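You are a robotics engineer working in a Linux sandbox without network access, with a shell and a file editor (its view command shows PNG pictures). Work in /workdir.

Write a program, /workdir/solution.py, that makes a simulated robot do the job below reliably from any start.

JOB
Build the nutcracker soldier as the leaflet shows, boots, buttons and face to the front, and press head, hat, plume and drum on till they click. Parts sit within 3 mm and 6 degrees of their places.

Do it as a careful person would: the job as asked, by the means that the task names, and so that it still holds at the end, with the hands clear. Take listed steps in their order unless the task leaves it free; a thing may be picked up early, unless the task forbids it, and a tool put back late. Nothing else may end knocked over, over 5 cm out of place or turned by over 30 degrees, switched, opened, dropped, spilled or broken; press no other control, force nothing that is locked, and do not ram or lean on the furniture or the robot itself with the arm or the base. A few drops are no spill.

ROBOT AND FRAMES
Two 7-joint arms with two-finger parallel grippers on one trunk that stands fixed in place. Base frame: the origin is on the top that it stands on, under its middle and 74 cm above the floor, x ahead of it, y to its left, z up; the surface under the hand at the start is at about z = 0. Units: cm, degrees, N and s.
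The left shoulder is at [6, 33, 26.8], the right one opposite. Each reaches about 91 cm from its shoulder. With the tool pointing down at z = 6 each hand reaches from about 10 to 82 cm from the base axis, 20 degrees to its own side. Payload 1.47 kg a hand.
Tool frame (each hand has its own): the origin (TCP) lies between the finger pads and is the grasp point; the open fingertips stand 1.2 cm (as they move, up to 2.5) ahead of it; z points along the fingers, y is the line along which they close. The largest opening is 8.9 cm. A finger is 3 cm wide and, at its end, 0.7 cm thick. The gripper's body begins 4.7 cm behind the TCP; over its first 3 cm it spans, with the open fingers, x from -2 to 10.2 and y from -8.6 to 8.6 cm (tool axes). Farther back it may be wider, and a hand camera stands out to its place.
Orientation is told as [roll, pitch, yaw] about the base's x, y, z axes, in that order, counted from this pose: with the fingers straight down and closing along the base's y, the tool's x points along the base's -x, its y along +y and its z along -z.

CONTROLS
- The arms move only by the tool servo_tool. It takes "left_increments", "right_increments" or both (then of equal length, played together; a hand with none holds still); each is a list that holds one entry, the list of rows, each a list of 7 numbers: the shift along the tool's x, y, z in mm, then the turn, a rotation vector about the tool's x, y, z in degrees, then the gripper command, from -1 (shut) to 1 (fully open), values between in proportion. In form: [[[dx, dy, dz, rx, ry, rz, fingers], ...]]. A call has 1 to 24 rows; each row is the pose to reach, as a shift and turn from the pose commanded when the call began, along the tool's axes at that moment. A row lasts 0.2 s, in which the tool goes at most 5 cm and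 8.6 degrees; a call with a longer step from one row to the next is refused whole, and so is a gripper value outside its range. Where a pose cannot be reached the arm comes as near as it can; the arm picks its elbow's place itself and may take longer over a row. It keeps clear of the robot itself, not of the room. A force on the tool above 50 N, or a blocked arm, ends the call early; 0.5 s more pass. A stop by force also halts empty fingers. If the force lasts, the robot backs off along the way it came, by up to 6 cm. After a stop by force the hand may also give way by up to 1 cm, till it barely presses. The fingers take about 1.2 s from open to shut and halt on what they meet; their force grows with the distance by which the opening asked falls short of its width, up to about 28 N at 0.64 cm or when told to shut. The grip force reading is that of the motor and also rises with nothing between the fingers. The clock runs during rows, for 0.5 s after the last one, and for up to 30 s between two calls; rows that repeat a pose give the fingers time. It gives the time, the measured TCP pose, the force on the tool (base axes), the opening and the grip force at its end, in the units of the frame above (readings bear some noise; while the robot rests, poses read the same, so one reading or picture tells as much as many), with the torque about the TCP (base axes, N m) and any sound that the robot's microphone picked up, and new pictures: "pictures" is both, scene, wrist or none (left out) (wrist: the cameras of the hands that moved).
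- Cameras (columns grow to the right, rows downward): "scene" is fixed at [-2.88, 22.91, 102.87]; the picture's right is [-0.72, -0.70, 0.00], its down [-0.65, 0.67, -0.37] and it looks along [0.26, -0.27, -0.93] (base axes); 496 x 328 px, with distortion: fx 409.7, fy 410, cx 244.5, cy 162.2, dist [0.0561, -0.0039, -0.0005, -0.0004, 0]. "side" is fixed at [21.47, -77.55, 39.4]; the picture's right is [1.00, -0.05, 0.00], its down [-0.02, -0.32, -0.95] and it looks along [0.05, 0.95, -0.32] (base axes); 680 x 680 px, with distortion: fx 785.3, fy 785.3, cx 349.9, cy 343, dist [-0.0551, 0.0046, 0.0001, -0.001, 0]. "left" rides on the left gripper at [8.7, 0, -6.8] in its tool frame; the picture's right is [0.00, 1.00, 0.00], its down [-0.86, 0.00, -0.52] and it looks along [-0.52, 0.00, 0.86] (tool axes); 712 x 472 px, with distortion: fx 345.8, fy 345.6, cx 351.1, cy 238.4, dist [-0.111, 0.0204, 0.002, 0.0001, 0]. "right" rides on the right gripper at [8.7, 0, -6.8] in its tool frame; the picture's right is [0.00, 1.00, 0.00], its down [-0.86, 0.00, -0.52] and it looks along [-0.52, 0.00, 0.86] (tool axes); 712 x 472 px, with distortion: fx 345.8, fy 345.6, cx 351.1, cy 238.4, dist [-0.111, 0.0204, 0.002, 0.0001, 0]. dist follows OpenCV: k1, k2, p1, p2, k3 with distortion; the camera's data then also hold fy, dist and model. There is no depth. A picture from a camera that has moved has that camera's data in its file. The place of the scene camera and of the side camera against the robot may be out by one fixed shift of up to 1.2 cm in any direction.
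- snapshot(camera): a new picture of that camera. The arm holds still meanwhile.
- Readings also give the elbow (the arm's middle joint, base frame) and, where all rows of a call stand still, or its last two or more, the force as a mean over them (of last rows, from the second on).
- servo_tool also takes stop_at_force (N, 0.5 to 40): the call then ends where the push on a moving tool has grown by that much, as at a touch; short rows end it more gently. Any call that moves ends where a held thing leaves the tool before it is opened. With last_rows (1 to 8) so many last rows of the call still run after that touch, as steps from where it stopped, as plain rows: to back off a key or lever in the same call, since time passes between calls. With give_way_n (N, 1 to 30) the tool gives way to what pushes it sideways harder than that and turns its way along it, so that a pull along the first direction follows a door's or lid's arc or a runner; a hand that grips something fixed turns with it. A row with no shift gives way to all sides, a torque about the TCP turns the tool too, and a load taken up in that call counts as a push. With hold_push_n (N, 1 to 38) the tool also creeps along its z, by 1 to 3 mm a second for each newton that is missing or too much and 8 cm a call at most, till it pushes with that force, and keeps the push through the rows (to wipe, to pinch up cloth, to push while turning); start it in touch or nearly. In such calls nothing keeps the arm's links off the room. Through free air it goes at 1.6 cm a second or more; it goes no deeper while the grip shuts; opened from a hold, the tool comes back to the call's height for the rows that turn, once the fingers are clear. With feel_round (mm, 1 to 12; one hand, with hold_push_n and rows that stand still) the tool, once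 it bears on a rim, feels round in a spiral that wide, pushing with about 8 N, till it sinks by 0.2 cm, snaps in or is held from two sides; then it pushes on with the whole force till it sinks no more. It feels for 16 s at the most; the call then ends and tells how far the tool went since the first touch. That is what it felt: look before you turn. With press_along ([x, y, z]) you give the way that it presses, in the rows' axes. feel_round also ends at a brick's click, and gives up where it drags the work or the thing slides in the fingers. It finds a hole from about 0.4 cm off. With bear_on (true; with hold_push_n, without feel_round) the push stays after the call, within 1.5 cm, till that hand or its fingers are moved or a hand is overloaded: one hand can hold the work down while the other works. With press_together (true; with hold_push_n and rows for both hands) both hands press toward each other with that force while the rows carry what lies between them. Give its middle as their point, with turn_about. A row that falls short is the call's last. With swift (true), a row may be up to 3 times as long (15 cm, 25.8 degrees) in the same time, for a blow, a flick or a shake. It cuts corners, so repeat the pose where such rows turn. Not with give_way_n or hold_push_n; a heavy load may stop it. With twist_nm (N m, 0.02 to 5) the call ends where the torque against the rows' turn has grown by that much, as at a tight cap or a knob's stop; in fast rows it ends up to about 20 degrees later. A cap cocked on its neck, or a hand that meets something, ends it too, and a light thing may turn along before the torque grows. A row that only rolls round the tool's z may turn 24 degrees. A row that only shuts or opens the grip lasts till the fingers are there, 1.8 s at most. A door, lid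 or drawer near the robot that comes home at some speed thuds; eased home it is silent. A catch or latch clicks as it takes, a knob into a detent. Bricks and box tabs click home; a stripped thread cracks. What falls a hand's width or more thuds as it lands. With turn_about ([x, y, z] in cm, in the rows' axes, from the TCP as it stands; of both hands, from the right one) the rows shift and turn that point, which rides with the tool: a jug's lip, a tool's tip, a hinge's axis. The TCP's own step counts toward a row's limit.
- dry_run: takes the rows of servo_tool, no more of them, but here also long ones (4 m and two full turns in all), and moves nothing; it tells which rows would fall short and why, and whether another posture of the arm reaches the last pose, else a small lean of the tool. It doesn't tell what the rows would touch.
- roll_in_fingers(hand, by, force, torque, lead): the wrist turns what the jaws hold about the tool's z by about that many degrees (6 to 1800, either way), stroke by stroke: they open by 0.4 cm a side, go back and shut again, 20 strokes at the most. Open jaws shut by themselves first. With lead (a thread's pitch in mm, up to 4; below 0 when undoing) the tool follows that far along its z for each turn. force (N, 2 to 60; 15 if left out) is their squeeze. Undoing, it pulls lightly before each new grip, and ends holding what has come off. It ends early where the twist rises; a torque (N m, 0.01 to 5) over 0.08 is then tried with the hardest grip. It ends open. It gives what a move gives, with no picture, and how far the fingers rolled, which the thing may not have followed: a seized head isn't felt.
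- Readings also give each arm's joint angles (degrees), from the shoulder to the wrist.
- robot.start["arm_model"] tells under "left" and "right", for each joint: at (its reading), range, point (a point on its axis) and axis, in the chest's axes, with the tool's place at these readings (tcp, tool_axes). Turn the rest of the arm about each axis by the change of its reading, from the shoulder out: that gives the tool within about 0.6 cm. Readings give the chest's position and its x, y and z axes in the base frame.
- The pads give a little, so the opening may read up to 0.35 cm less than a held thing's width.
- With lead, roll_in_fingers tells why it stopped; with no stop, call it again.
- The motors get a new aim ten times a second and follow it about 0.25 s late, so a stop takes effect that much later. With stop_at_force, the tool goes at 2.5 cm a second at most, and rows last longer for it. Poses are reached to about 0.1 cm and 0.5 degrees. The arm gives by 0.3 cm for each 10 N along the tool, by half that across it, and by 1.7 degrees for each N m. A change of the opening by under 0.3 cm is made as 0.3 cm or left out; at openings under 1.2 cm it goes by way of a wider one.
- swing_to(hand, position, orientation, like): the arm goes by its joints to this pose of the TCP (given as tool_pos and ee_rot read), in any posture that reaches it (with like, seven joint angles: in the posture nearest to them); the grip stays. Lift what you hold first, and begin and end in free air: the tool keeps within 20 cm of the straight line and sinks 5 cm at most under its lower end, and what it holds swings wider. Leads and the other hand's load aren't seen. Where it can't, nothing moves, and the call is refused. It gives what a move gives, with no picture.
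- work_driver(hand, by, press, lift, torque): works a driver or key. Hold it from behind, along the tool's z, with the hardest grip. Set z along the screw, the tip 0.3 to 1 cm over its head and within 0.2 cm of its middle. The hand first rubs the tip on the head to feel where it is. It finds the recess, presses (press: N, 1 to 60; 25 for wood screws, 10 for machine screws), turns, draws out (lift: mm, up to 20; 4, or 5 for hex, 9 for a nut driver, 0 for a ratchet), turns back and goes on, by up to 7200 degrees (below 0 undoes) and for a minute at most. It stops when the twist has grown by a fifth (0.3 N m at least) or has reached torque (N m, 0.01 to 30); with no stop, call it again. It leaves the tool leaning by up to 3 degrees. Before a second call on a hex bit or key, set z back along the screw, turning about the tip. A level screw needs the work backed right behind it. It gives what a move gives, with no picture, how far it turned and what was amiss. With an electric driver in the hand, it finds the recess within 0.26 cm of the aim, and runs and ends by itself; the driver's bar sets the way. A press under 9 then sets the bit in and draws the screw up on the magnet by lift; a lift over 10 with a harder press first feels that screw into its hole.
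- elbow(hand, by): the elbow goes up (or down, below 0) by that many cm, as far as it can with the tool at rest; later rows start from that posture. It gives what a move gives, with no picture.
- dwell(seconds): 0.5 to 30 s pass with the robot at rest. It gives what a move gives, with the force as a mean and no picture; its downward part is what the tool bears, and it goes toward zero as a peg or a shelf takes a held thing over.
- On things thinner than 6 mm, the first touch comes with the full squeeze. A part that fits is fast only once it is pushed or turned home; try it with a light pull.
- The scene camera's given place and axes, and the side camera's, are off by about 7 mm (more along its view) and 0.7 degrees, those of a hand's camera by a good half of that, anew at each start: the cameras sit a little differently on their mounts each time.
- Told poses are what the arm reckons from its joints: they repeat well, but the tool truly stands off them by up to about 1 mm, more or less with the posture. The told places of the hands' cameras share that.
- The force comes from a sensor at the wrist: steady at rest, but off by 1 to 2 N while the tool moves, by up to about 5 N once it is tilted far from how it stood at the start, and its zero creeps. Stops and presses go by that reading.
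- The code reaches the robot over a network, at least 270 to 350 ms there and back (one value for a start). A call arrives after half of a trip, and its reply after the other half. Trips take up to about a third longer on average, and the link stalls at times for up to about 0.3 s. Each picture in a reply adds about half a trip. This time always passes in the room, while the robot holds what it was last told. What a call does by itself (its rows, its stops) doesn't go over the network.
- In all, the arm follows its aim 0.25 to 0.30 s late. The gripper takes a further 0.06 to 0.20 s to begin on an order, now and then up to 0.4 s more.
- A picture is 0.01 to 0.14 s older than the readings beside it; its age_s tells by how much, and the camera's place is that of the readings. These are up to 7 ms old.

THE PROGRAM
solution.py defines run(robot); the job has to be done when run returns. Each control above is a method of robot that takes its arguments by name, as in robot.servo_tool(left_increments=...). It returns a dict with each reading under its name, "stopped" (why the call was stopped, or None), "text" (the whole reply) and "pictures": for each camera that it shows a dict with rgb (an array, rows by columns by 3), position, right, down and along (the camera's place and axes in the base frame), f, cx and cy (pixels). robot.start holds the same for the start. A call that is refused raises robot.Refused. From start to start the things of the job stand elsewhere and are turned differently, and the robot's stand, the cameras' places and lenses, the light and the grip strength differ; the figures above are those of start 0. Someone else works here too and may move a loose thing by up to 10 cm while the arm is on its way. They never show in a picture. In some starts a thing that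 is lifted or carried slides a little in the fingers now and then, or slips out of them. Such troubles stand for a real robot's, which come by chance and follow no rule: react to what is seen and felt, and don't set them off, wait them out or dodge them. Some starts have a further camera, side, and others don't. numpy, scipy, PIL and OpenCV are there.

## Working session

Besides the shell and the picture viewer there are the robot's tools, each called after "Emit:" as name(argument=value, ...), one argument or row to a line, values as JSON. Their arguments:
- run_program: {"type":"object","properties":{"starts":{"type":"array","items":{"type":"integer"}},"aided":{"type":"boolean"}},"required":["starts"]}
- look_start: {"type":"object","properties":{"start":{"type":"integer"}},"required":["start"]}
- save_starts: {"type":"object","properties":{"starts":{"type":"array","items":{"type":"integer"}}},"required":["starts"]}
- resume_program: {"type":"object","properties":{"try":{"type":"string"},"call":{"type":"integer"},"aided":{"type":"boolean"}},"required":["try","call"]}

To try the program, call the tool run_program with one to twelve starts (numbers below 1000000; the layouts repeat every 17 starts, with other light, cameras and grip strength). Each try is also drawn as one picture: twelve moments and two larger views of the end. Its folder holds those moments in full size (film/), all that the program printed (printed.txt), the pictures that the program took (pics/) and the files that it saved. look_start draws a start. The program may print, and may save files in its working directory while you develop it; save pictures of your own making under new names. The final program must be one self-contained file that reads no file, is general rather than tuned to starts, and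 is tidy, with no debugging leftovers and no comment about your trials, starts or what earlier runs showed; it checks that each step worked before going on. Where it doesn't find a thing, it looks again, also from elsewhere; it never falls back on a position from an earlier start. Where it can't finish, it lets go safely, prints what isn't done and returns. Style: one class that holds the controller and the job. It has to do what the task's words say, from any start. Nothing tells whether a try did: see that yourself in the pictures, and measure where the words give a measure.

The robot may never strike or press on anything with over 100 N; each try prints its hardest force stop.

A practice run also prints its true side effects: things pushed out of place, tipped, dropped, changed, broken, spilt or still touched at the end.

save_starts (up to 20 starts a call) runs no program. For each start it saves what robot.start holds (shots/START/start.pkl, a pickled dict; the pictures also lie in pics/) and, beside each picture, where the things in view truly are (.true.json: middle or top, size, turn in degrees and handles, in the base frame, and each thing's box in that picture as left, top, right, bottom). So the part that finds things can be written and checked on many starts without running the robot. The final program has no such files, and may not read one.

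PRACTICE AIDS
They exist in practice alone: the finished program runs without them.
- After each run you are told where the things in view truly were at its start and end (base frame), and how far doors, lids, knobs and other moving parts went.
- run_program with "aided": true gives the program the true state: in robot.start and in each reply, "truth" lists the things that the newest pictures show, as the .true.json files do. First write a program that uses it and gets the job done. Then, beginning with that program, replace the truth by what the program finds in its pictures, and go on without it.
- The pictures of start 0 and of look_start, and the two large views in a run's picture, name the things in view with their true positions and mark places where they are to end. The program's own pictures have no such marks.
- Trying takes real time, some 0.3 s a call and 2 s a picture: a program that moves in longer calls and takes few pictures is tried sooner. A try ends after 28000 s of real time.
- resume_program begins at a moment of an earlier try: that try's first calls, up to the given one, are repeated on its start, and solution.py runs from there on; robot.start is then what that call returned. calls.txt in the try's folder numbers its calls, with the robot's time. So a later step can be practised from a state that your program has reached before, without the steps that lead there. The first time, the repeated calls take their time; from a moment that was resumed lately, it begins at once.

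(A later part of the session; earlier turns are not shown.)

View /workdir/view/a.png

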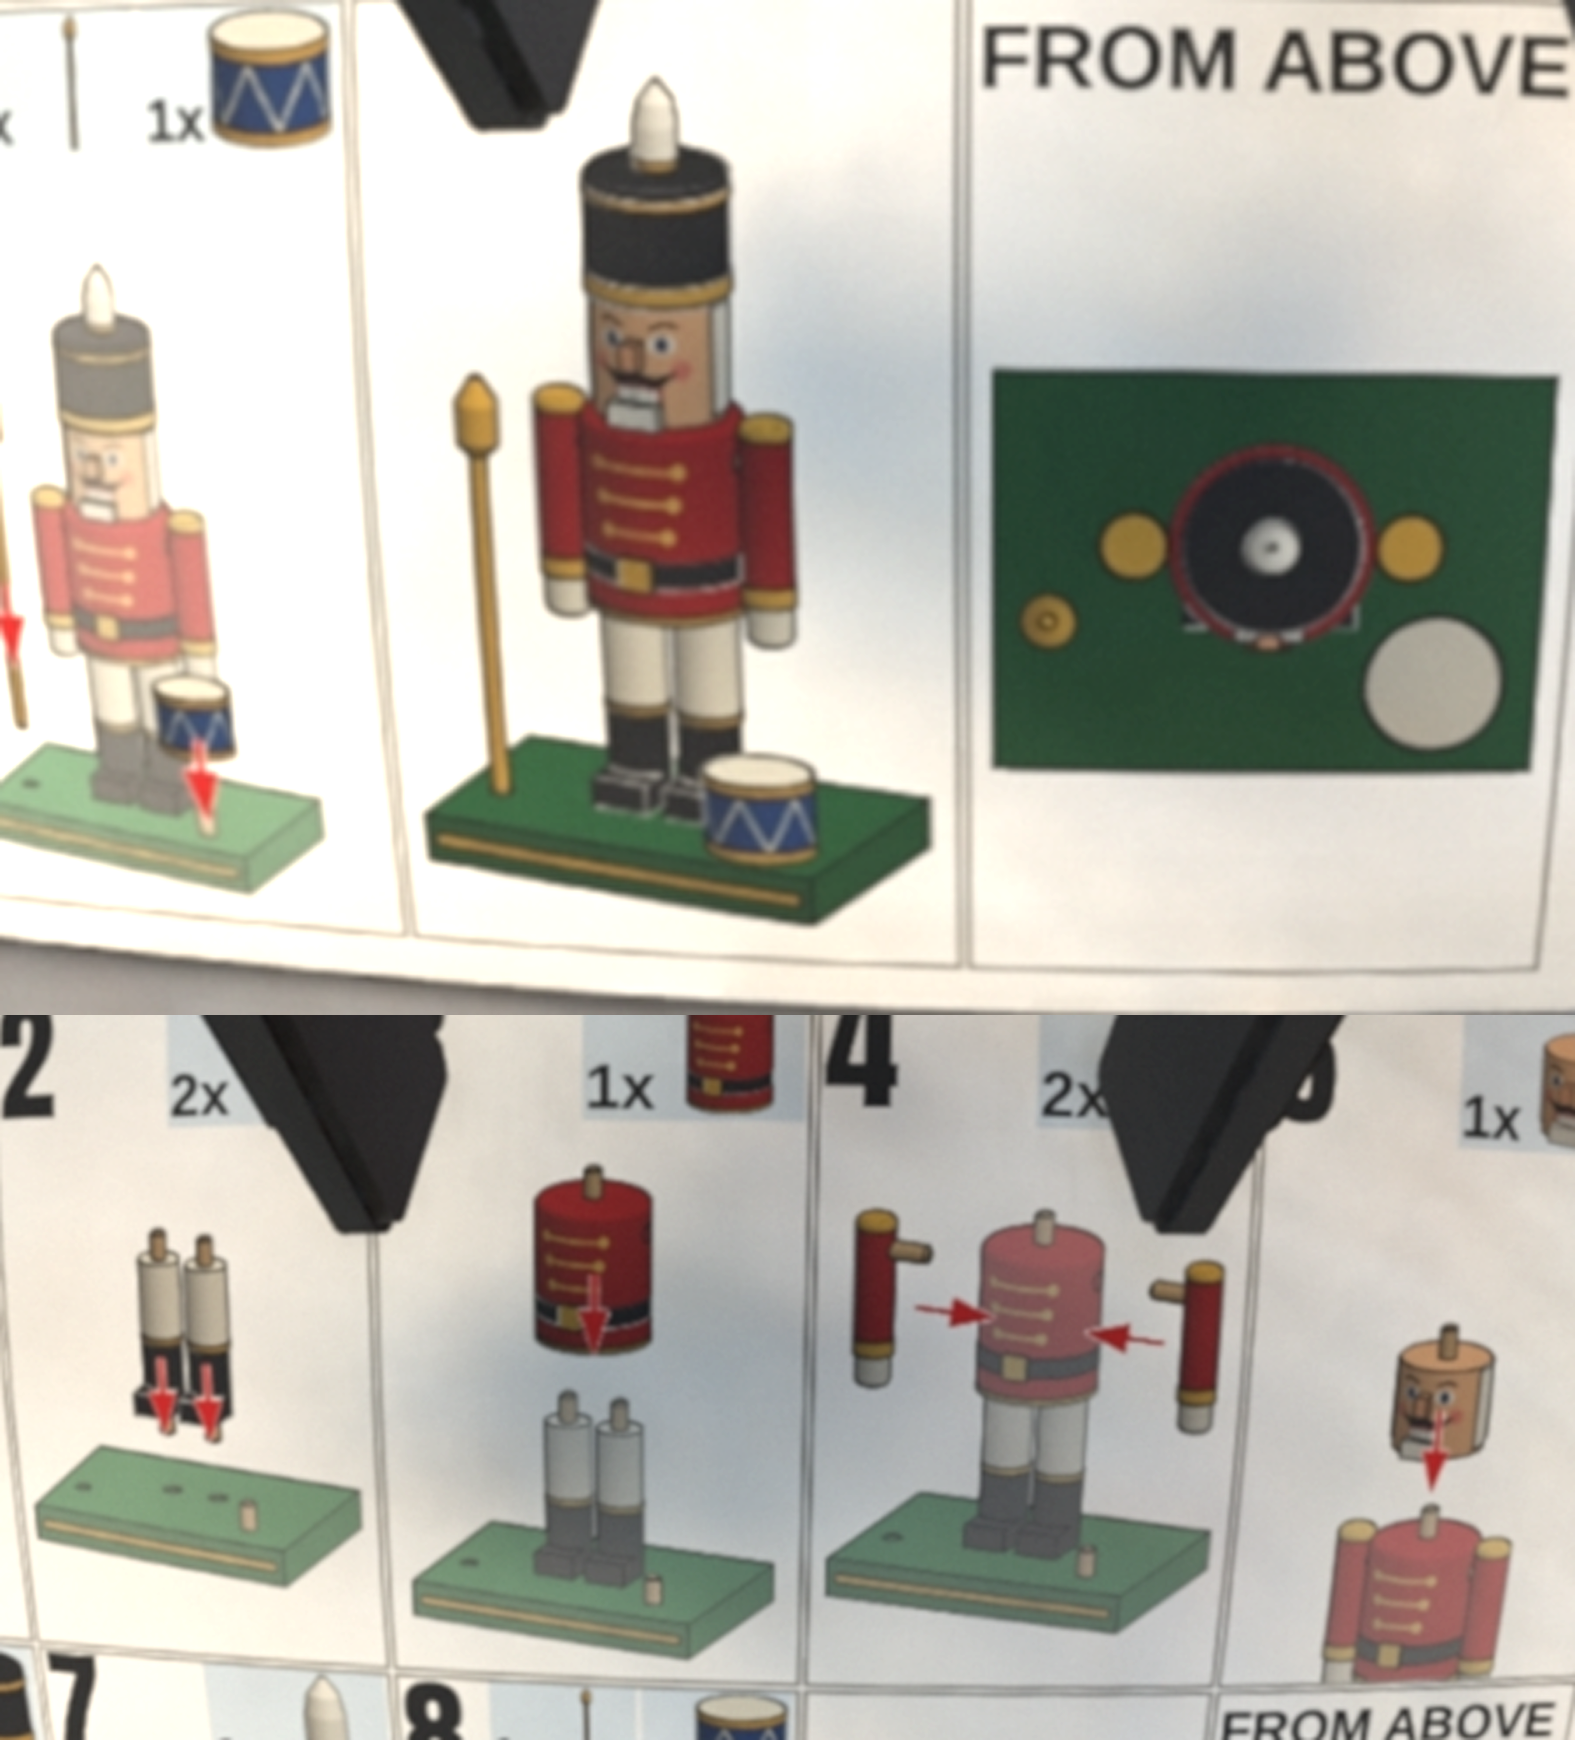

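View /workdir/runs/003_start0/film.png

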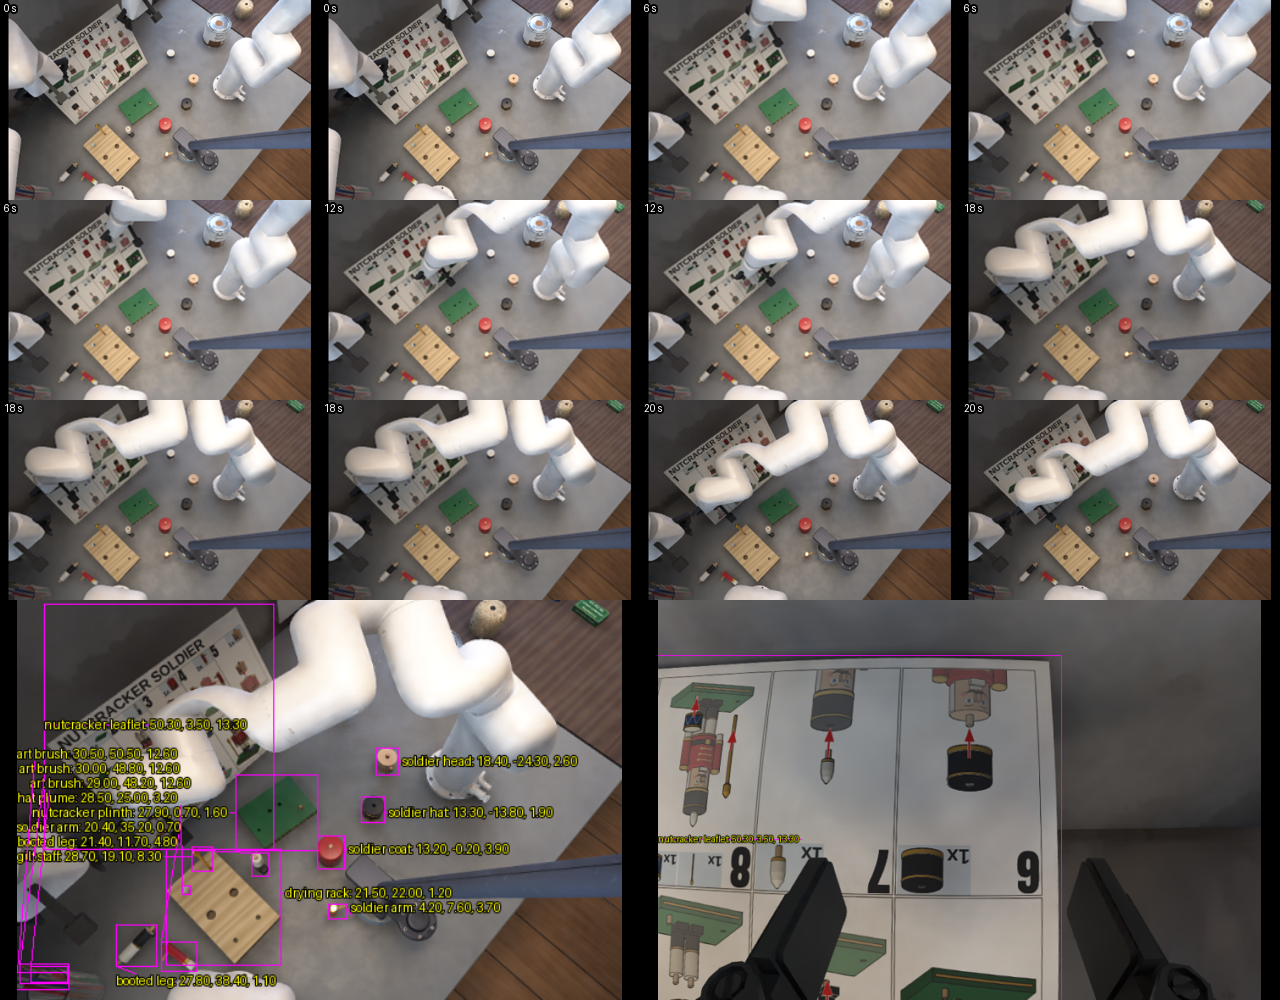

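```bash
cd /workdir; cat > dev/ex.py <<'E'
import numpy as np, pickle, os, sys, time
from scipy.spatial.transform import Rotation as Rot
R0=np.diag([-1.,1,-1])
RC=Rot.from_matrix(np.array([[0,1,0],[-.856,0,-.517],[-.517,0,.856]]).T).as_matrix()
PC=np.array([8.7,0,-6.8])
def E(r,p,y): return Rot.from_euler('xyz',[r,p,y],degrees=True).as_matrix()@R0
def pose(r,h):
    return np.array(r[h+'_tool_pos'],float), E(*r[h+'_ee_rot'])
def viewpose(target,az,el,dist,up=0):
    "camera looks toward azimuth az, el below the horizontal; target 'up' degrees off the axis toward the picture's top"
    az,el=np.radians([az,el]); a=np.array([np.cos(az)*np.cos(el),np.sin(az)*np.cos(el),-np.sin(el)])
    c=np.array(target)-a*dist
    el2=el-np.radians(up); a=np.array([np.cos(az)*np.cos(el2),np.sin(az)*np.cos(el2),-np.sin(el2)])
    right=np.array([-np.sin(az),np.cos(az),0]); down=np.cross(a,right)
    R=np.array([right,down,a]).T@RC.T
    return c-R@PC,R
class C:
    def __init__(s,robot):
        s.r=robot; s.last=robot.start; s.g={'left':1,'right':1}; s.log=[('start',robot.start)]; s.t=time.time()
    def call(s,name,tag='',**kw):
        r=getattr(s.r,name)(**kw)
        if 'left_tool_pos' in r: s.last=r
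        s.log.append((tag,r)); return r
    def rows(s,h,p,R,step=4.,ang=8.,p0=None,Ra=None):
        if p0 is None: p0,Ra=pose(s.last,h)
        d=Ra.T@(np.array(p)-p0); rv=Rot.from_matrix(Ra.T@R).as_rotvec(degrees=True)
        n=int(max(2,np.linalg.norm(d)/step+1,np.linalg.norm(rv)/ang+1))
        return [[*map(float,d*10*k/n),*map(float,rv*k/n),float(s.g[h])] for k in range(1,n+1)]
    def move(s,h,p,R,pic='none',tag='',step=4.,hold=1,**kw):
        while True:
            rows=s.rows(h,p,R,step)
            if len(rows)+hold<=24: break
            s.call('servo_tool',**{h+'_increments':[rows[:20]]},pictures='none')
        r=s.call('servo_tool',tag,**{h+'_increments':[rows+rows[-1:]*hold]},pictures=pic,**kw)
        q,Q=pose(r,h)
        print(tag,h,'err',np.round(q-p,2),round(Rot.from_matrix(Q.T@R).magnitude()*57.3,2),r[h+'_joint angles'],r['stopped'],'t %.1f'%(time.time()-s.t),flush=True)
        return r
    def grip(s,h,w,pic='none',tag=''):
        s.g[h]=max(-1,min(1,w/8.9*2-1))
        r=s.call('servo_tool',tag,**{h+'_increments':[[[0,0,0,0,0,0,s.g[h]]]*2]},pictures=pic)
        print('grip',w,r[h+'_opening'],r[h+'_gripper_force']); return r
    def look(s,h,target,az,el,dist,up=0,tag='look'):
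        return s.move(h,*viewpose(target,az,el,dist,up),'wrist',tag)
    def snap(s,cam,tag='snap'): return s.call('snapshot',tag,camera=cam)
    def save(s): pickle.dump(s.log,open('log.pkl','wb'))
E
cat > solution.py <<'E'
import sys; sys.path.insert(0,'/workdir/dev')
from ex import *
def run(robot):
    c=C(robot)
    try:
        c.move('right',[30,-20,38],R0)
        c.move('left',[30,14,36],R0)
        c.look('right',[30,14,42],90,0,28,tag='side')
        for w in (8.9,4.5,0):
            c.grip('left',w); r=c.snap('right',f'x{w}'); 
        print(r.keys(), r['text'])
        c.move('left',[30,14,36],E(0,0,-90))
        for w in (0,1,2,3,4.5,6,7.5,8.9):
            c.grip('left',w,'wrist',f'own{w}'); c.snap('right',f'y{w}')
        c.move('left',[30,14,36],E(0,0,0)); c.move('left',[30,14,36],E(0,0,90)); c.snap('right','cam'); c.snap('side'); c.snap('scene')
        c.move('left',[30,14,36],E(0,0,0))
        c.move('left',[35,40,40],E(0,0,0))
        c.look('right',[0,0,8],90,40,35,tag='pole')
        for p in ([3,0,8],[10,0,3],[6,-20,3],[6,22,3],[90,0,5]):
            r=c.call('dry_run',right_increments=[[c.rows('right',[20,-10,25],R0)[-1],c.rows('right',p,R0)[-1]]]); print(p,r.keys(),r['text'])
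        c.look('right',[0,0,8],135,40,35,tag='pole')
        c.look('right',[0,0,8],180,40,35,tag='pole')
        c.look('right',[0,0,30],180,10,35,tag='pole')
        c.look('right',[6,33,10],130,30,40,tag='base')
        r=c.call('swing_to',hand='right',position=[30,-15,40],orientation=[0,0,0]); print(r['text'])
        r=c.call('swing_to',hand='right',position=[30,-15,40],orientation=[0,0,0],like=[30,-20,0,110,0,70,-150]); print(r['text'])
        r=c.call('elbow',hand='right',by=-5); print(r['text'])
    finally: c.save()
E
```

```text
(no output)
```

Emit:
run_program(
  starts=[12],
  aided=true,
)

```text
start 12: the program ran to its end; ended at 67 s after 46 calls; force stops 0; side effects: none; picture: runs/004_start12/film.png
truly, at the start (base frame, cm): nutcracker plinth middle [38.0, -0.9, 1.6], turned 2.0 degrees; booted leg middle [30.1, 18.5, 2.8], turned 41.0 degrees; booted leg middle [52.9, 33.1, 4.8], turned 140.0 degrees; soldier coat middle [21.5, -7.9, 3.9], turned -105.0 degrees; soldier arm middle [21.3, 34.7, 3.7], turned -50.0 degrees; soldier arm middle [46.2, 11.4, 3.7], turned 32.0 degrees; gilt staff middle [43.7, 24.1, 8.3], turned -90.0 degrees; soldier head middle [17.4, -16.4, 2.6], turned -105.0 degrees; soldier hat middle [45.2, -12.6, 1.9], turned -88.0 degrees; hat plume middle [43.5, 30.0, 3.2], turned -90.0 degrees; toy drum middle [26.6, -20.9, 1.4], turned -83.0 degrees; art brush middle [44.8, 56.5, 12.5], turned 5.0 degrees; art brush middle [45.5, 55.5, 12.6], turned 8.0 degrees; art brush middle [44.0, 53.2, 12.6], turned -72.0 degrees; art brush middle [45.0, 53.8, 12.6], turned -40.0 degrees; tall glass middle [43.3, 55.1, 7.5], turned -90.0 degrees
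truly, at the end (base frame, cm): nutcracker plinth middle [38.0, -0.9, 1.6], turned 2.0 degrees; booted leg middle [30.1, 18.5, 2.8], turned 41.0 degrees; booted leg middle [52.9, 33.1, 4.8], turned 140.0 degrees; soldier coat middle [21.5, -7.9, 3.9], turned -105.0 degrees; soldier arm middle [21.3, 34.7, 3.7], turned -50.0 degrees; soldier arm middle [46.2, 11.4, 3.7], turned 32.0 degrees; gilt staff middle [43.7, 24.1, 8.3], turned -90.0 degrees; soldier head middle [17.4, -16.4, 2.6], turned -105.0 degrees; soldier hat middle [45.2, -12.6, 1.9], turned -88.0 degrees; hat plume middle [43.5, 30.0, 3.2], turned -90.0 degrees; toy drum middle [26.6, -20.9, 1.4], turned -83.0 degrees; art brush middle [45.5, 55.5, 12.6], turned 8.0 degrees; art brush middle [44.8, 56.5, 12.5], turned 5.0 degrees; tall glass middle [43.3, 55.1, 7.5], turned -90.0 degrees; drying rack middle [36.5, 27.0, 1.2], turned -90.0 degrees
sture reaches the last pose from here)
pole right err [-0.01  0.07  0.06] 0.3 [163.7, -114.0, -32.1, 150.5, -48.1, 118.3, -175.6] None t 67.2
pole right err [ -4.63 -10.55   0.24] 41.54 [170.9, -115.5, -31.1, 147.8, -50.3, 122.6, -175.2] None t 69.6
pole right err [-11.71 -10.39 -10.86] 50.44 [171.0, -115.6, -31.1, 147.1, -50.3, 122.5, -175.9] None t 71.8
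base right err [ -8.43 -22.55  -0.61] 12.14 [175.3, -115.3, -32.2, 143.5, -55.1, 123.8, -175.3] None t 73.9
clock: 61.8
left_tool_pos: [35.03, 40.03, 39.89]
left_ee_rot: [-0.2, 0.4, 0.1]
left_wrist_force: [-0.3, -0.3, 0.3]
left_moment: [0.05, -0.06, 0.0]
left_opening: 8.88
left_gripper_force: 0.1
left_joint angles: [-68.9, -42.4, 32.2, 116.7, 21.3, 100.7, 140.2]
left_elbow: [2.69, 16.6, 51.39]
right_tool_pos: [30.05, -15.01, 40.02]
right_ee_rot: [0.2, 0.0, -0.2]
right_wrist_force: [0.2, -0.4, -0.1]
right_moment: [0.05, 0.02, -0.01]
right_opening: 8.88
right_gripper_force: 0.0
right_joint angles: [134.7, -67.8, -38.1, 112.5, -42.3, 121.8, -87.3]
right_elbow: [26.32, -48.9, 41.7]
chest position: [0.01, 0.0, 26.79]
chest axes: [[1.0, 0.0, 0.0], [0.0, 1.0, 0.0], [0.0, 0.0, 1.0]]
clock: 64.5
left_tool_pos: [35.02, 40.04, 39.9]
left_ee_rot: [-0.2, 0.4, 0.1]
left_wrist_force: [0.2, -0.2, 0.3]
left_moment: [0.03, 0.01, -0.01]
left_opening: 8.88
left_gripper_force: 0.1
left_joint angles: [-68.9, -42.4, 32.2, 116.7, 21.3, 100.7, 140.2]
left_elbow: [2.69, 16.6, 51.39]
right_tool_pos: [30.05, -14.96, 39.93]
right_ee_rot: [0.1, 0.2, -0.2]
right_wrist_force: [0.2, -0.5, 0.1]
right_moment: [0.06, 0.02, 0.0]
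right_opening: 8.88
right_gripper_force: 0.0
right_joint angles: [50.0, -32.6, -8.6, 117.9, -4.5, 94.5, -137.5]
right_elbow: [-0.71, -42.21, 54.29]
chest position: [0.01, 0.0, 26.79]
chest axes: [[1.0, 0.0, 0.0], [0.0, 1.0, 0.0], [0.0, 0.0, 1.0]]
clock: 66.4
left_tool_pos: [35.02, 40.03, 39.9]
left_ee_rot: [-0.2, 0.4, 0.1]
left_wrist_force: [-0.3, -0.2, 0.4]
left_moment: [0.03, -0.05, 0.0]
left_opening: 8.88
left_gripper_force: 0.1
left_joint angles: [-68.9, -42.4, 32.2, 116.7, 21.3, 100.7, 140.2]
left_elbow: [2.69, 16.6, 51.39]
right_tool_pos: [29.98, -15.01, 40.05]
right_ee_rot: [0.2, 0.1, -0.1]
right_wrist_force: [0.1, 0.0, -0.3]
right_moment: [0.0, 0.01, -0.01]
right_opening: 8.88
right_gripper_force: 0.1
right_joint angles: [102.5, -47.5, -36.0, 115.9, -26.4, 103.8, -110.3]
right_elbow: [13.1, -50.59, 49.7]
chest position: [0.01, 0.0, 26.79]
chest axes: [[1.0, 0.0001, 0.0], [-0.0001, 1.0, 0.0], [0.0, 0.0, 1.0]]
```

```bash
cd /workdir/runs; ls; grep -v -E "^(left|chest|right_(mom|wrist|open|grip))" 004*/printed.txt | cut -c1-700
```

```text
002_start13
003_start0
004_start12
 right err [-0.06 -0.02 -0.02] 0.14 [43.7, -39.4, -9.4, 125.3, -5.9, 93.6, -144.0] None t 1.4
 left err [-0.04  0.   -0.03] 0.1 [-54.1, -69.1, 41.6, 120.0, 43.1, 115.2, 165.3] None t 4.5
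side right err [ 0.06  0.03 -0.05] 0.34 [128.2, -94.7, -39.9, 136.6, -56.8, 67.4, -175.5] None t 8.9
grip 8.9 8.88 0.1
grip 4.5 4.52 0.0
grip 0 0.0 22.6
dict_keys(['stopped', 'text', 'taken', 'truth', 'pictures']) taken
 left err [ 0.06 -0.01  0.05] 0.32 [-30.4, -51.1, 39.7, 122.3, 30.4, 100.1, 92.9] None t 19.6
grip 0 0.0 22.6
grip 1 1.0 0.1
grip 2 2.0 0.2
grip 3 3.0 0.0
grip 4.5 4.49 0.1
grip 6 6.01 0.1
grip 7.5 7.47 0.0
grip 8.9 8.88 0.0
 left err [-0.03  0.04  0.01] 0.3 [-53.7, -68.9, 41.5, 120.2, 43.0, 114.8, 165.5] None t 47.6
 left err [-0.04  0.03 -0.02] 79.01 [-55.4, -70.3, 41.3, 119.9, 43.8, 116.2, 175.2] None t 48.8
 left err [ 0.03 -0.04  0.02] 0.25 [-54.4, -69.3, 41.5, 119.9, 43.4, 115.3, 165.2] None t 53.8
 left err [ 0.05  0.04 -0.1 ] 0.37 [-68.9, -42.4, 32.2, 116.7, 21.4, 100.7, 140.1] None t 55.6
pole right err [-0.05  0.02 -0.04] 0.13 [126.5, -86.4, -0.9, 165.2, -12.1, 85.8, -144.4] None t 58.6
[3, 0, 8] dict_keys(['stopped', 'text', 'right hand would fall short', 'truth', 'pictures']) right hand would fall short: row 2 (row 2: the arm would meet the robot's body; short by 8.1 cm and 0.0 degrees; no clear posture reaches the last pose from here)
[10, 0, 3] dict_keys(['stopped', 'text', 'right hand would fall short', 'truth', 'pictures']) right hand would fall short: row 2 (row 2: the arm would meet the robot's body; short by 4.0 cm and 0.0 degrees; no clear posture reaches the last pose from here; it does with the tool turned by [-11.0, 11.0, 0.0] degrees about the base axes)
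[6, -20, 3] dict_keys(['stopped', 'text', 'right hand would fall short', 'truth', 'pictures']) right hand would fall short: row 2 (row 2: joint 2, 4 at its end (1 is at the shoulder); short by 6.0 cm and 0.0 degrees; no clear posture reaches the last pose from here; it does with the tool turned by [-30.0, 0.0, 0.0] degrees about the base axes)
[6, 22, 3] dict_keys(['stopped', 'text', 'right hand would fall short', 'truth', 'pictures']) right hand would fall short: row 2 (row 2: the arm would meet the other arm; short by 11.3 cm and 0.0 degrees; no clear posture reaches the last pose from here)
[90, 0, 5] dict_keys(['stopped', 'text', 'right hand would fall short', 'truth', 'pictures']) right hand would fall short: row 2 (row 2: the arm is stretched; short by 19.7 cm and 0.0 degrees; no clear posture reaches the last pose from here)
pole right err [-0.01  0.07  0.06] 0.3 [163.7, -114.0, -32.1, 150.5, -48.1, 118.3, -175.6] None t 67.2
pole right err [ -4.63 -10.55   0.24] 41.54 [170.9, -115.5, -31.1, 147.8, -50.3, 122.6, -175.2] None t 69.6
pole right err [-11.71 -10.39 -10.86] 50.44 [171.0, -115.6, -31.1, 147.1, -50.3, 122.5, -175.9] None t 71.8
base right err [ -8.43 -22.55  -0.61] 12.14 [175.3, -115.3, -32.2, 143.5, -55.1, 123.8, -175.3] None t 73.9
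clock: 61.8
right_tool_pos: [30.05, -15.01, 40.02]
right_ee_rot: [0.2, 0.0, -0.2]
right_joint angles: [134.7, -67.8, -38.1, 112.5, -42.3, 121.8, -87.3]
right_elbow: [26.32, -48.9, 41.7]
clock: 64.5
right_tool_pos: [30.05, -14.96, 39.93]
right_ee_rot: [0.1, 0.2, -0.2]
right_joint angles: [50.0, -32.6, -8.6, 117.9, -4.5, 94.5, -137.5]
right_elbow: [-0.71, -42.21, 54.29]
clock: 66.4
right_tool_pos: [29.98, -15.01, 40.05]
right_ee_rot: [0.2, 0.1, -0.1]
right_joint angles: [102.5, -47.5, -36.0, 115.9, -26.4, 103.8, -110.3]
right_elbow: [13.1, -50.59, 49.7]
```

```bash
cd /workdir; cat > dev/mont.py <<'E'
import cv2,numpy as np,pickle,sys
def mont(ims,cols,out='/workdir/view/a.png',labels=None,scale=1):
    H=max(i.shape[0] for i in ims); W=max(i.shape[1] for i in ims); rows=-(-len(ims)//cols)
    M=np.zeros((rows*H,cols*W,3),np.uint8)
    for k,i in enumerate(ims):
        i=np.ascontiguousarray(i).copy()
        if labels: cv2.putText(i,str(labels[k]),(4,16),0,.55,(255,255,0),1,cv2.LINE_AA)
        M[k//cols*H:k//cols*H+i.shape[0],k%cols*W:k%cols*W+i.shape[1]]=i
    if scale!=1: M=cv2.resize(M,None,fx=scale,fy=scale,interpolation=cv2.INTER_AREA if scale<1 else cv2.INTER_CUBIC)
    cv2.imwrite(out,M[...,::-1])
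def load(run):
    import glob
    return pickle.load(open(glob.glob(f'/workdir/runs/{run:03d}_*/log.pkl')[0],'rb'))
def pics(log): return [(t,c,p) for t,r in log for c,p in r.get('pictures',{}).items()]
E
cd dev; python3 -c "
from mont import *
P=pics(load(4)); print([(t,c) for t,c,p in P])
Q=[x for x in P if x[0] in('x8.9','x0','y0','y4.5','y8.9','own0','own2','own4.5','cam','pole','base')]
Q=Q[:9]+Q[9:11]+Q[-1:]
mont([p['rgb'][::-1,::-1] if t[:3]!='own' else p['rgb'] for t,c,p in Q],3,labels=[t for t,c,p in Q],scale=.9)"
```

```text
[('start', 'scene'), ('start', 'right'), ('start', 'left'), ('start', 'side'), ('side', 'right'), ('x8.9', 'right'), ('x4.5', 'right'), ('x0', 'right'), ('own0', 'left'), ('y0', 'right'), ('own1', 'left'), ('y1', 'right'), ('own2', 'left'), ('y2', 'right'), ('own3', 'left'), ('y3', 'right'), ('own4.5', 'left'), ('y4.5', 'right'), ('own6', 'left'), ('y6', 'right'), ('own7.5', 'left'), ('y7.5', 'right'), ('own8.9', 'left'), ('y8.9', 'right'), ('cam', 'right'), ('snap', 'side'), ('snap', 'scene'), ('pole', 'right'), ('pole', 'right'), ('pole', 'right'), ('pole', 'right'), ('base', 'right')]
```

View /workdir/view/a.png

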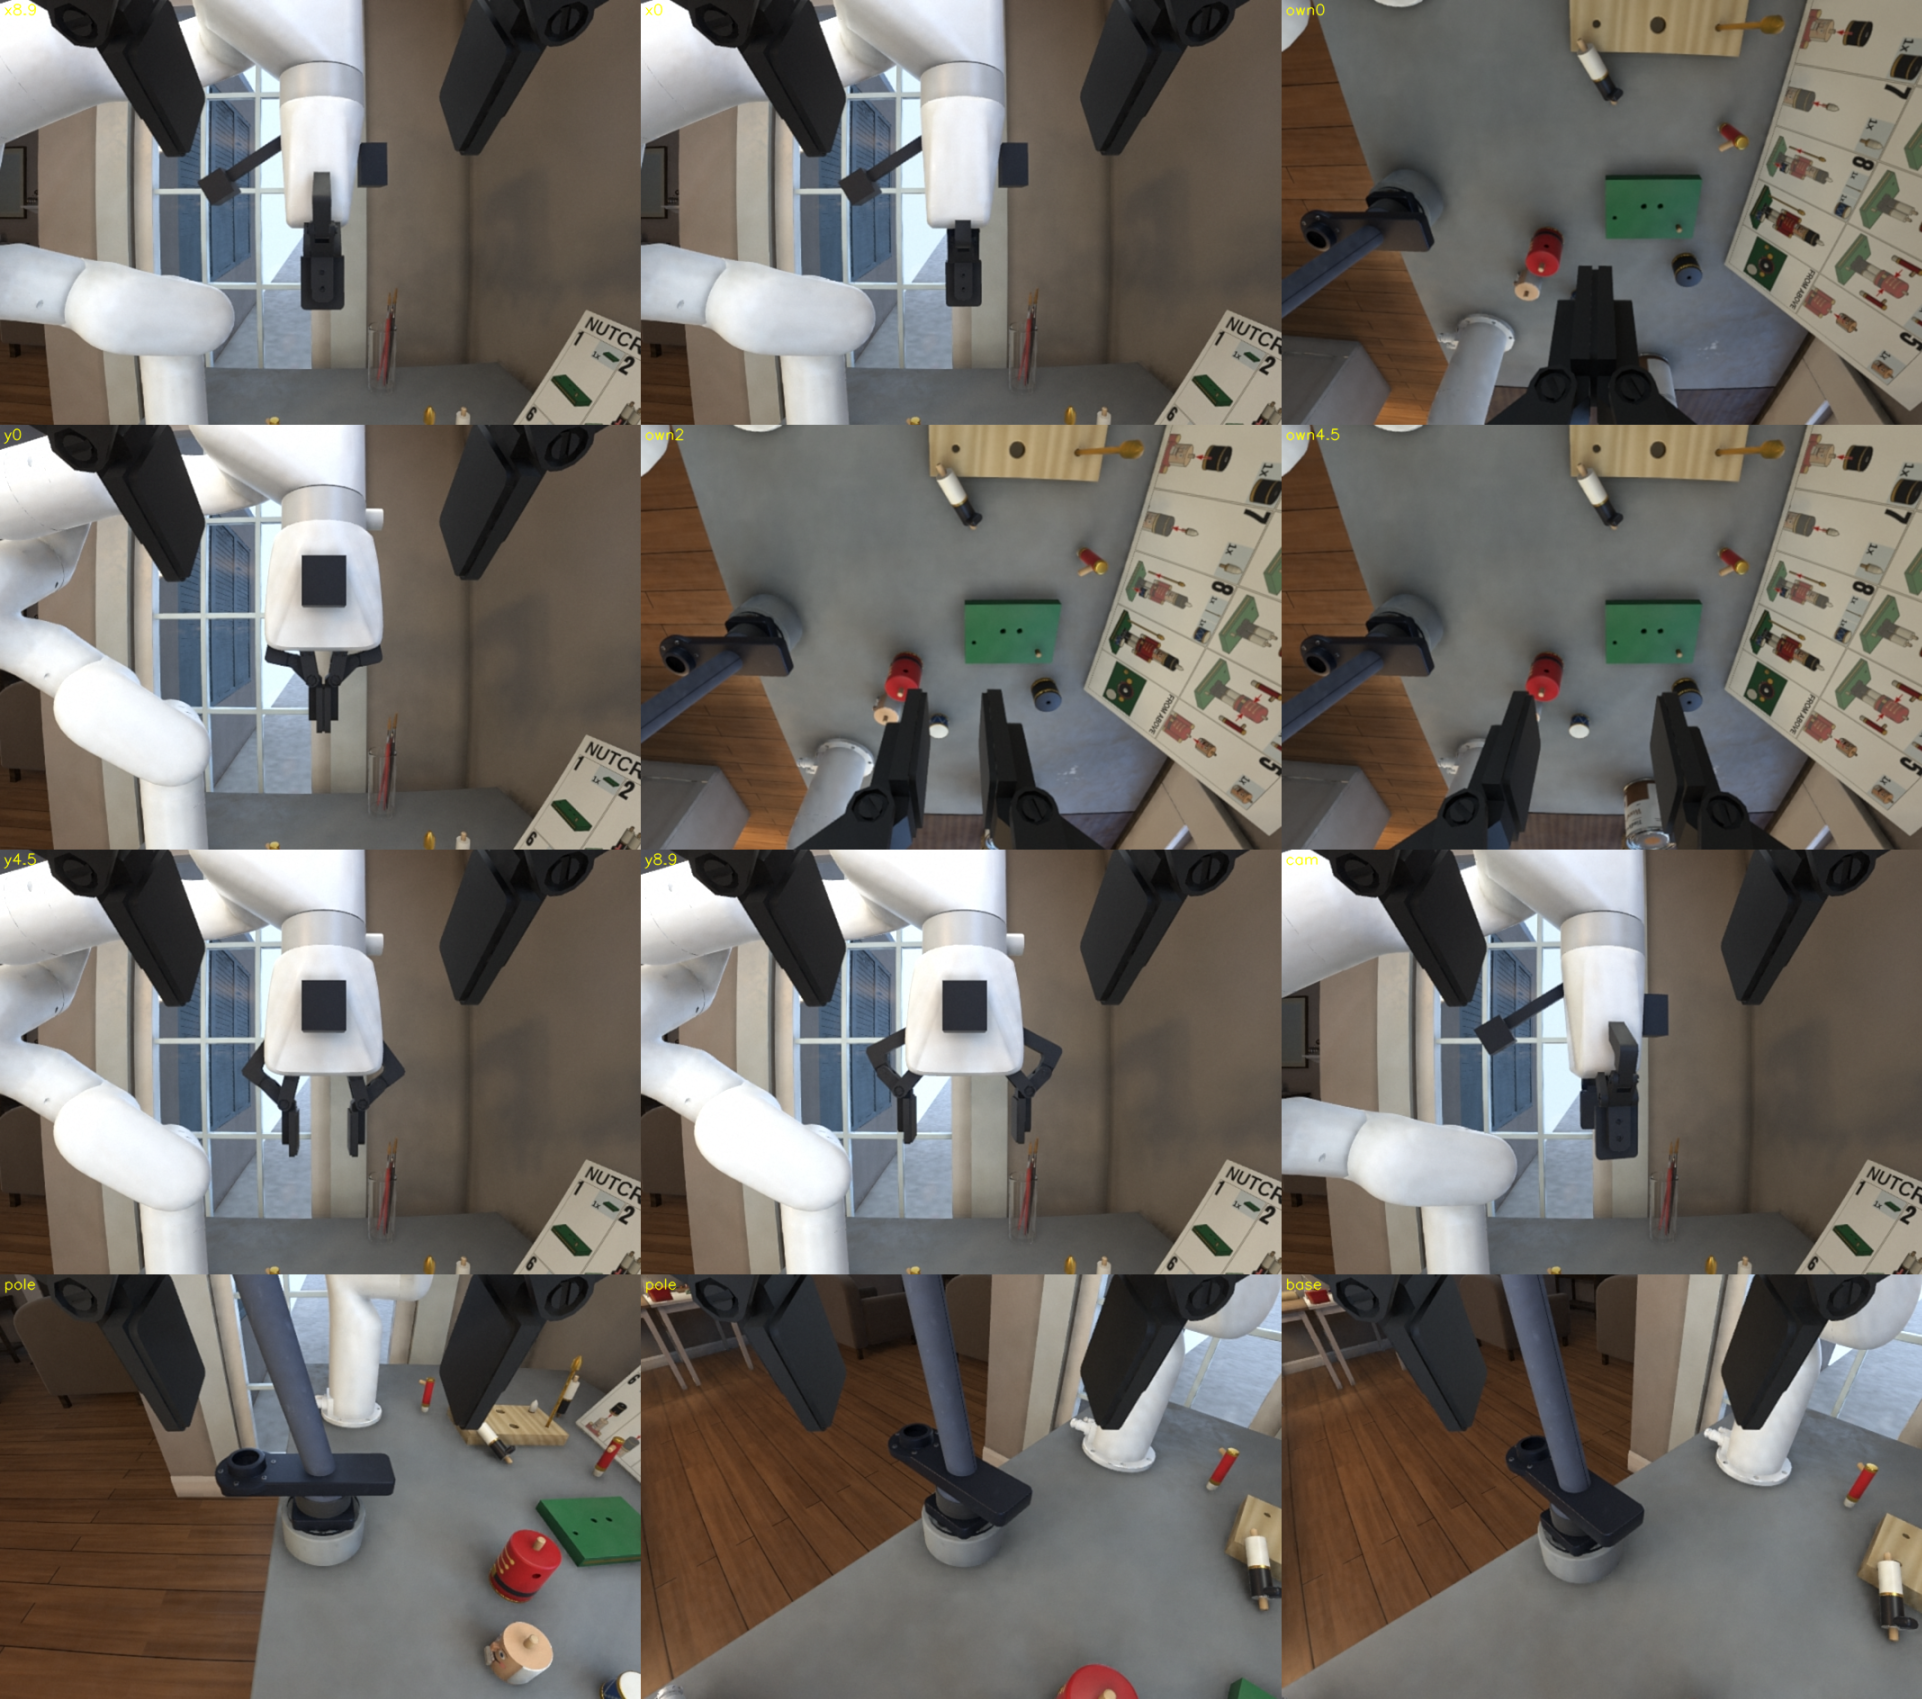

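```bash
cd /workdir/dev; cat >> mont.py <<'E'
def proj(p,X):
    X=np.asarray(X,float)-p['position']; z=X@p['along']; x=X@p['right']/z; y=X@p['down']/z
    k1,k2,p1,p2,k3=p['dist']; r=x*x+y*y; d=1+r*(k1+r*(k2+r*k3))
    return np.stack([p['f']*(x*d+2*p1*x*y+p2*(r+2*x*x))+p['cx'],p['fy']*(y*d+p1*(r+2*y*y)+2*p2*x*y)+p['cy']],-1)
def rect(p,o,u,v,ur,vr,s=30,grid=1,gamma=.6):
    U,V=np.meshgrid(np.arange(ur[0],ur[1],1/s),np.arange(vr[0],vr[1],1/s))
    X=np.array(o)+U[...,None]*np.array(u)+V[...,None]*np.array(v)
    m=proj(p,X).astype('f4'); im=cv2.remap(p['rgb'],m[...,0],m[...,1],cv2.INTER_CUBIC)
    im=(255*(im/255.)**gamma).astype('u1'); ov=im.copy()
    if grid:
      for a in range(int(np.ceil(ur[0]/grid))*grid,int(ur[1])+1,grid):
        x=int(round((a-ur[0])*s)); cv2.line(ov,(x,0),(x,9999),(0,255,0) if a else (255,0,0),1); cv2.putText(im,str(a),(x+1,30),0,.4,(255,0,0)); cv2.putText(ov,str(a),(x+1,30),0,.4,(255,0,0))
      for a in range(int(np.ceil(vr[0]/grid))*grid,int(vr[1])+1,grid):
        x=int(round((a-vr[0])*s)); cv2.line(ov,(0,x),(9999,x),(0,255,0) if a else (255,0,0),1); cv2.putText(im,str(a),(1,x-1),0,.4,(255,0,0)); cv2.putText(ov,str(a),(1,x-1),0,.4,(255,0,0))
    return cv2.addWeighted(im,.7,ov,.3,0)
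E
python3 -c "
from mont import *
from ex import *
L=load(4); ims=[]; lab=[]
for k,(t,r) in enumerate(L):
    if t in('x0','y0','y4.5','y8.9'):
        rr=[x for _,x in L[:k] if 'left_tool_pos' in x][-1]; p,R=pose(rr,'left')
        ims.append(rect(r['pictures']['right'],p,R[:,0] if t[0]=='x' else R[:,1],R[:,2],(-10,13),(-21,4),32)); lab.append(t)
mont(ims,2,labels=lab)"
```

```text
(no output)
```

View /workdir/view/a.png

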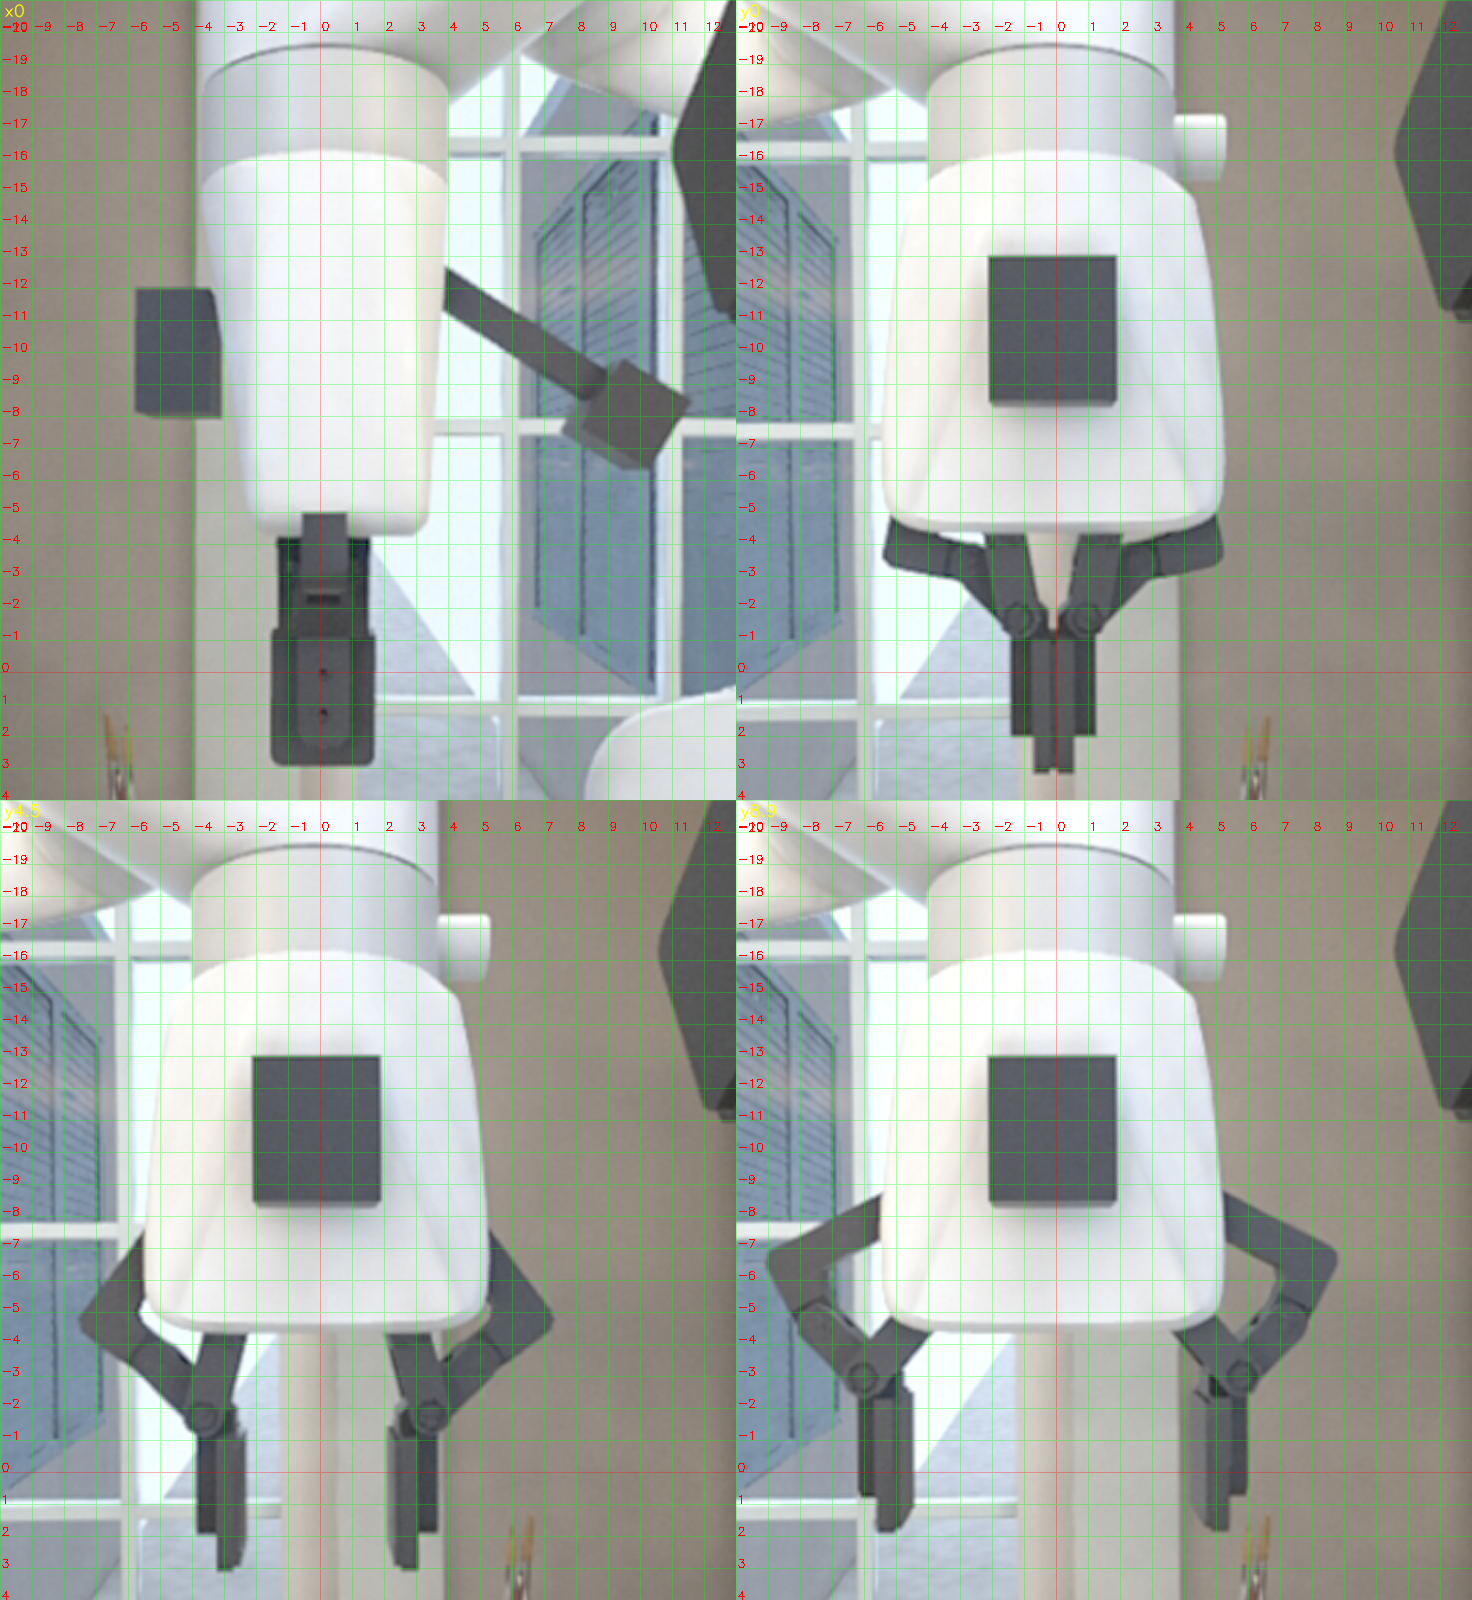

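```bash
cd /workdir/dev; python3 -c "
from mont import *
from ex import *
import pickle
L=load(4); P=pics(L)
p=[p for t,c,p in P if t=='pole'][0]
S=lambda s,c: pickle.load(open(f'../shots/{s}/start.pkl','rb'))['pictures'][c]
a=rect(p,[0,0,0],[1,0,0],[0,0,-1],(-24,12),(-34,4),18,2)
b=rect(S(16,'side'),[0,0,0],[1,0,0],[0,0,-1],(-24,12),(-44,4),18,2)
c=rect([p for t,c,p in P if t=='own2'][0],[0,0,11],[1,0,0],[0,-1,0],(-24,12),(-14,14),18,2)
d=rect(S(13,'side'),[0,33,0],[1,0,0],[0,0,-1],(-12,24),(-44,4),18,2)
mont([a,b,c,d],4)"
```

```text
(no output)
```

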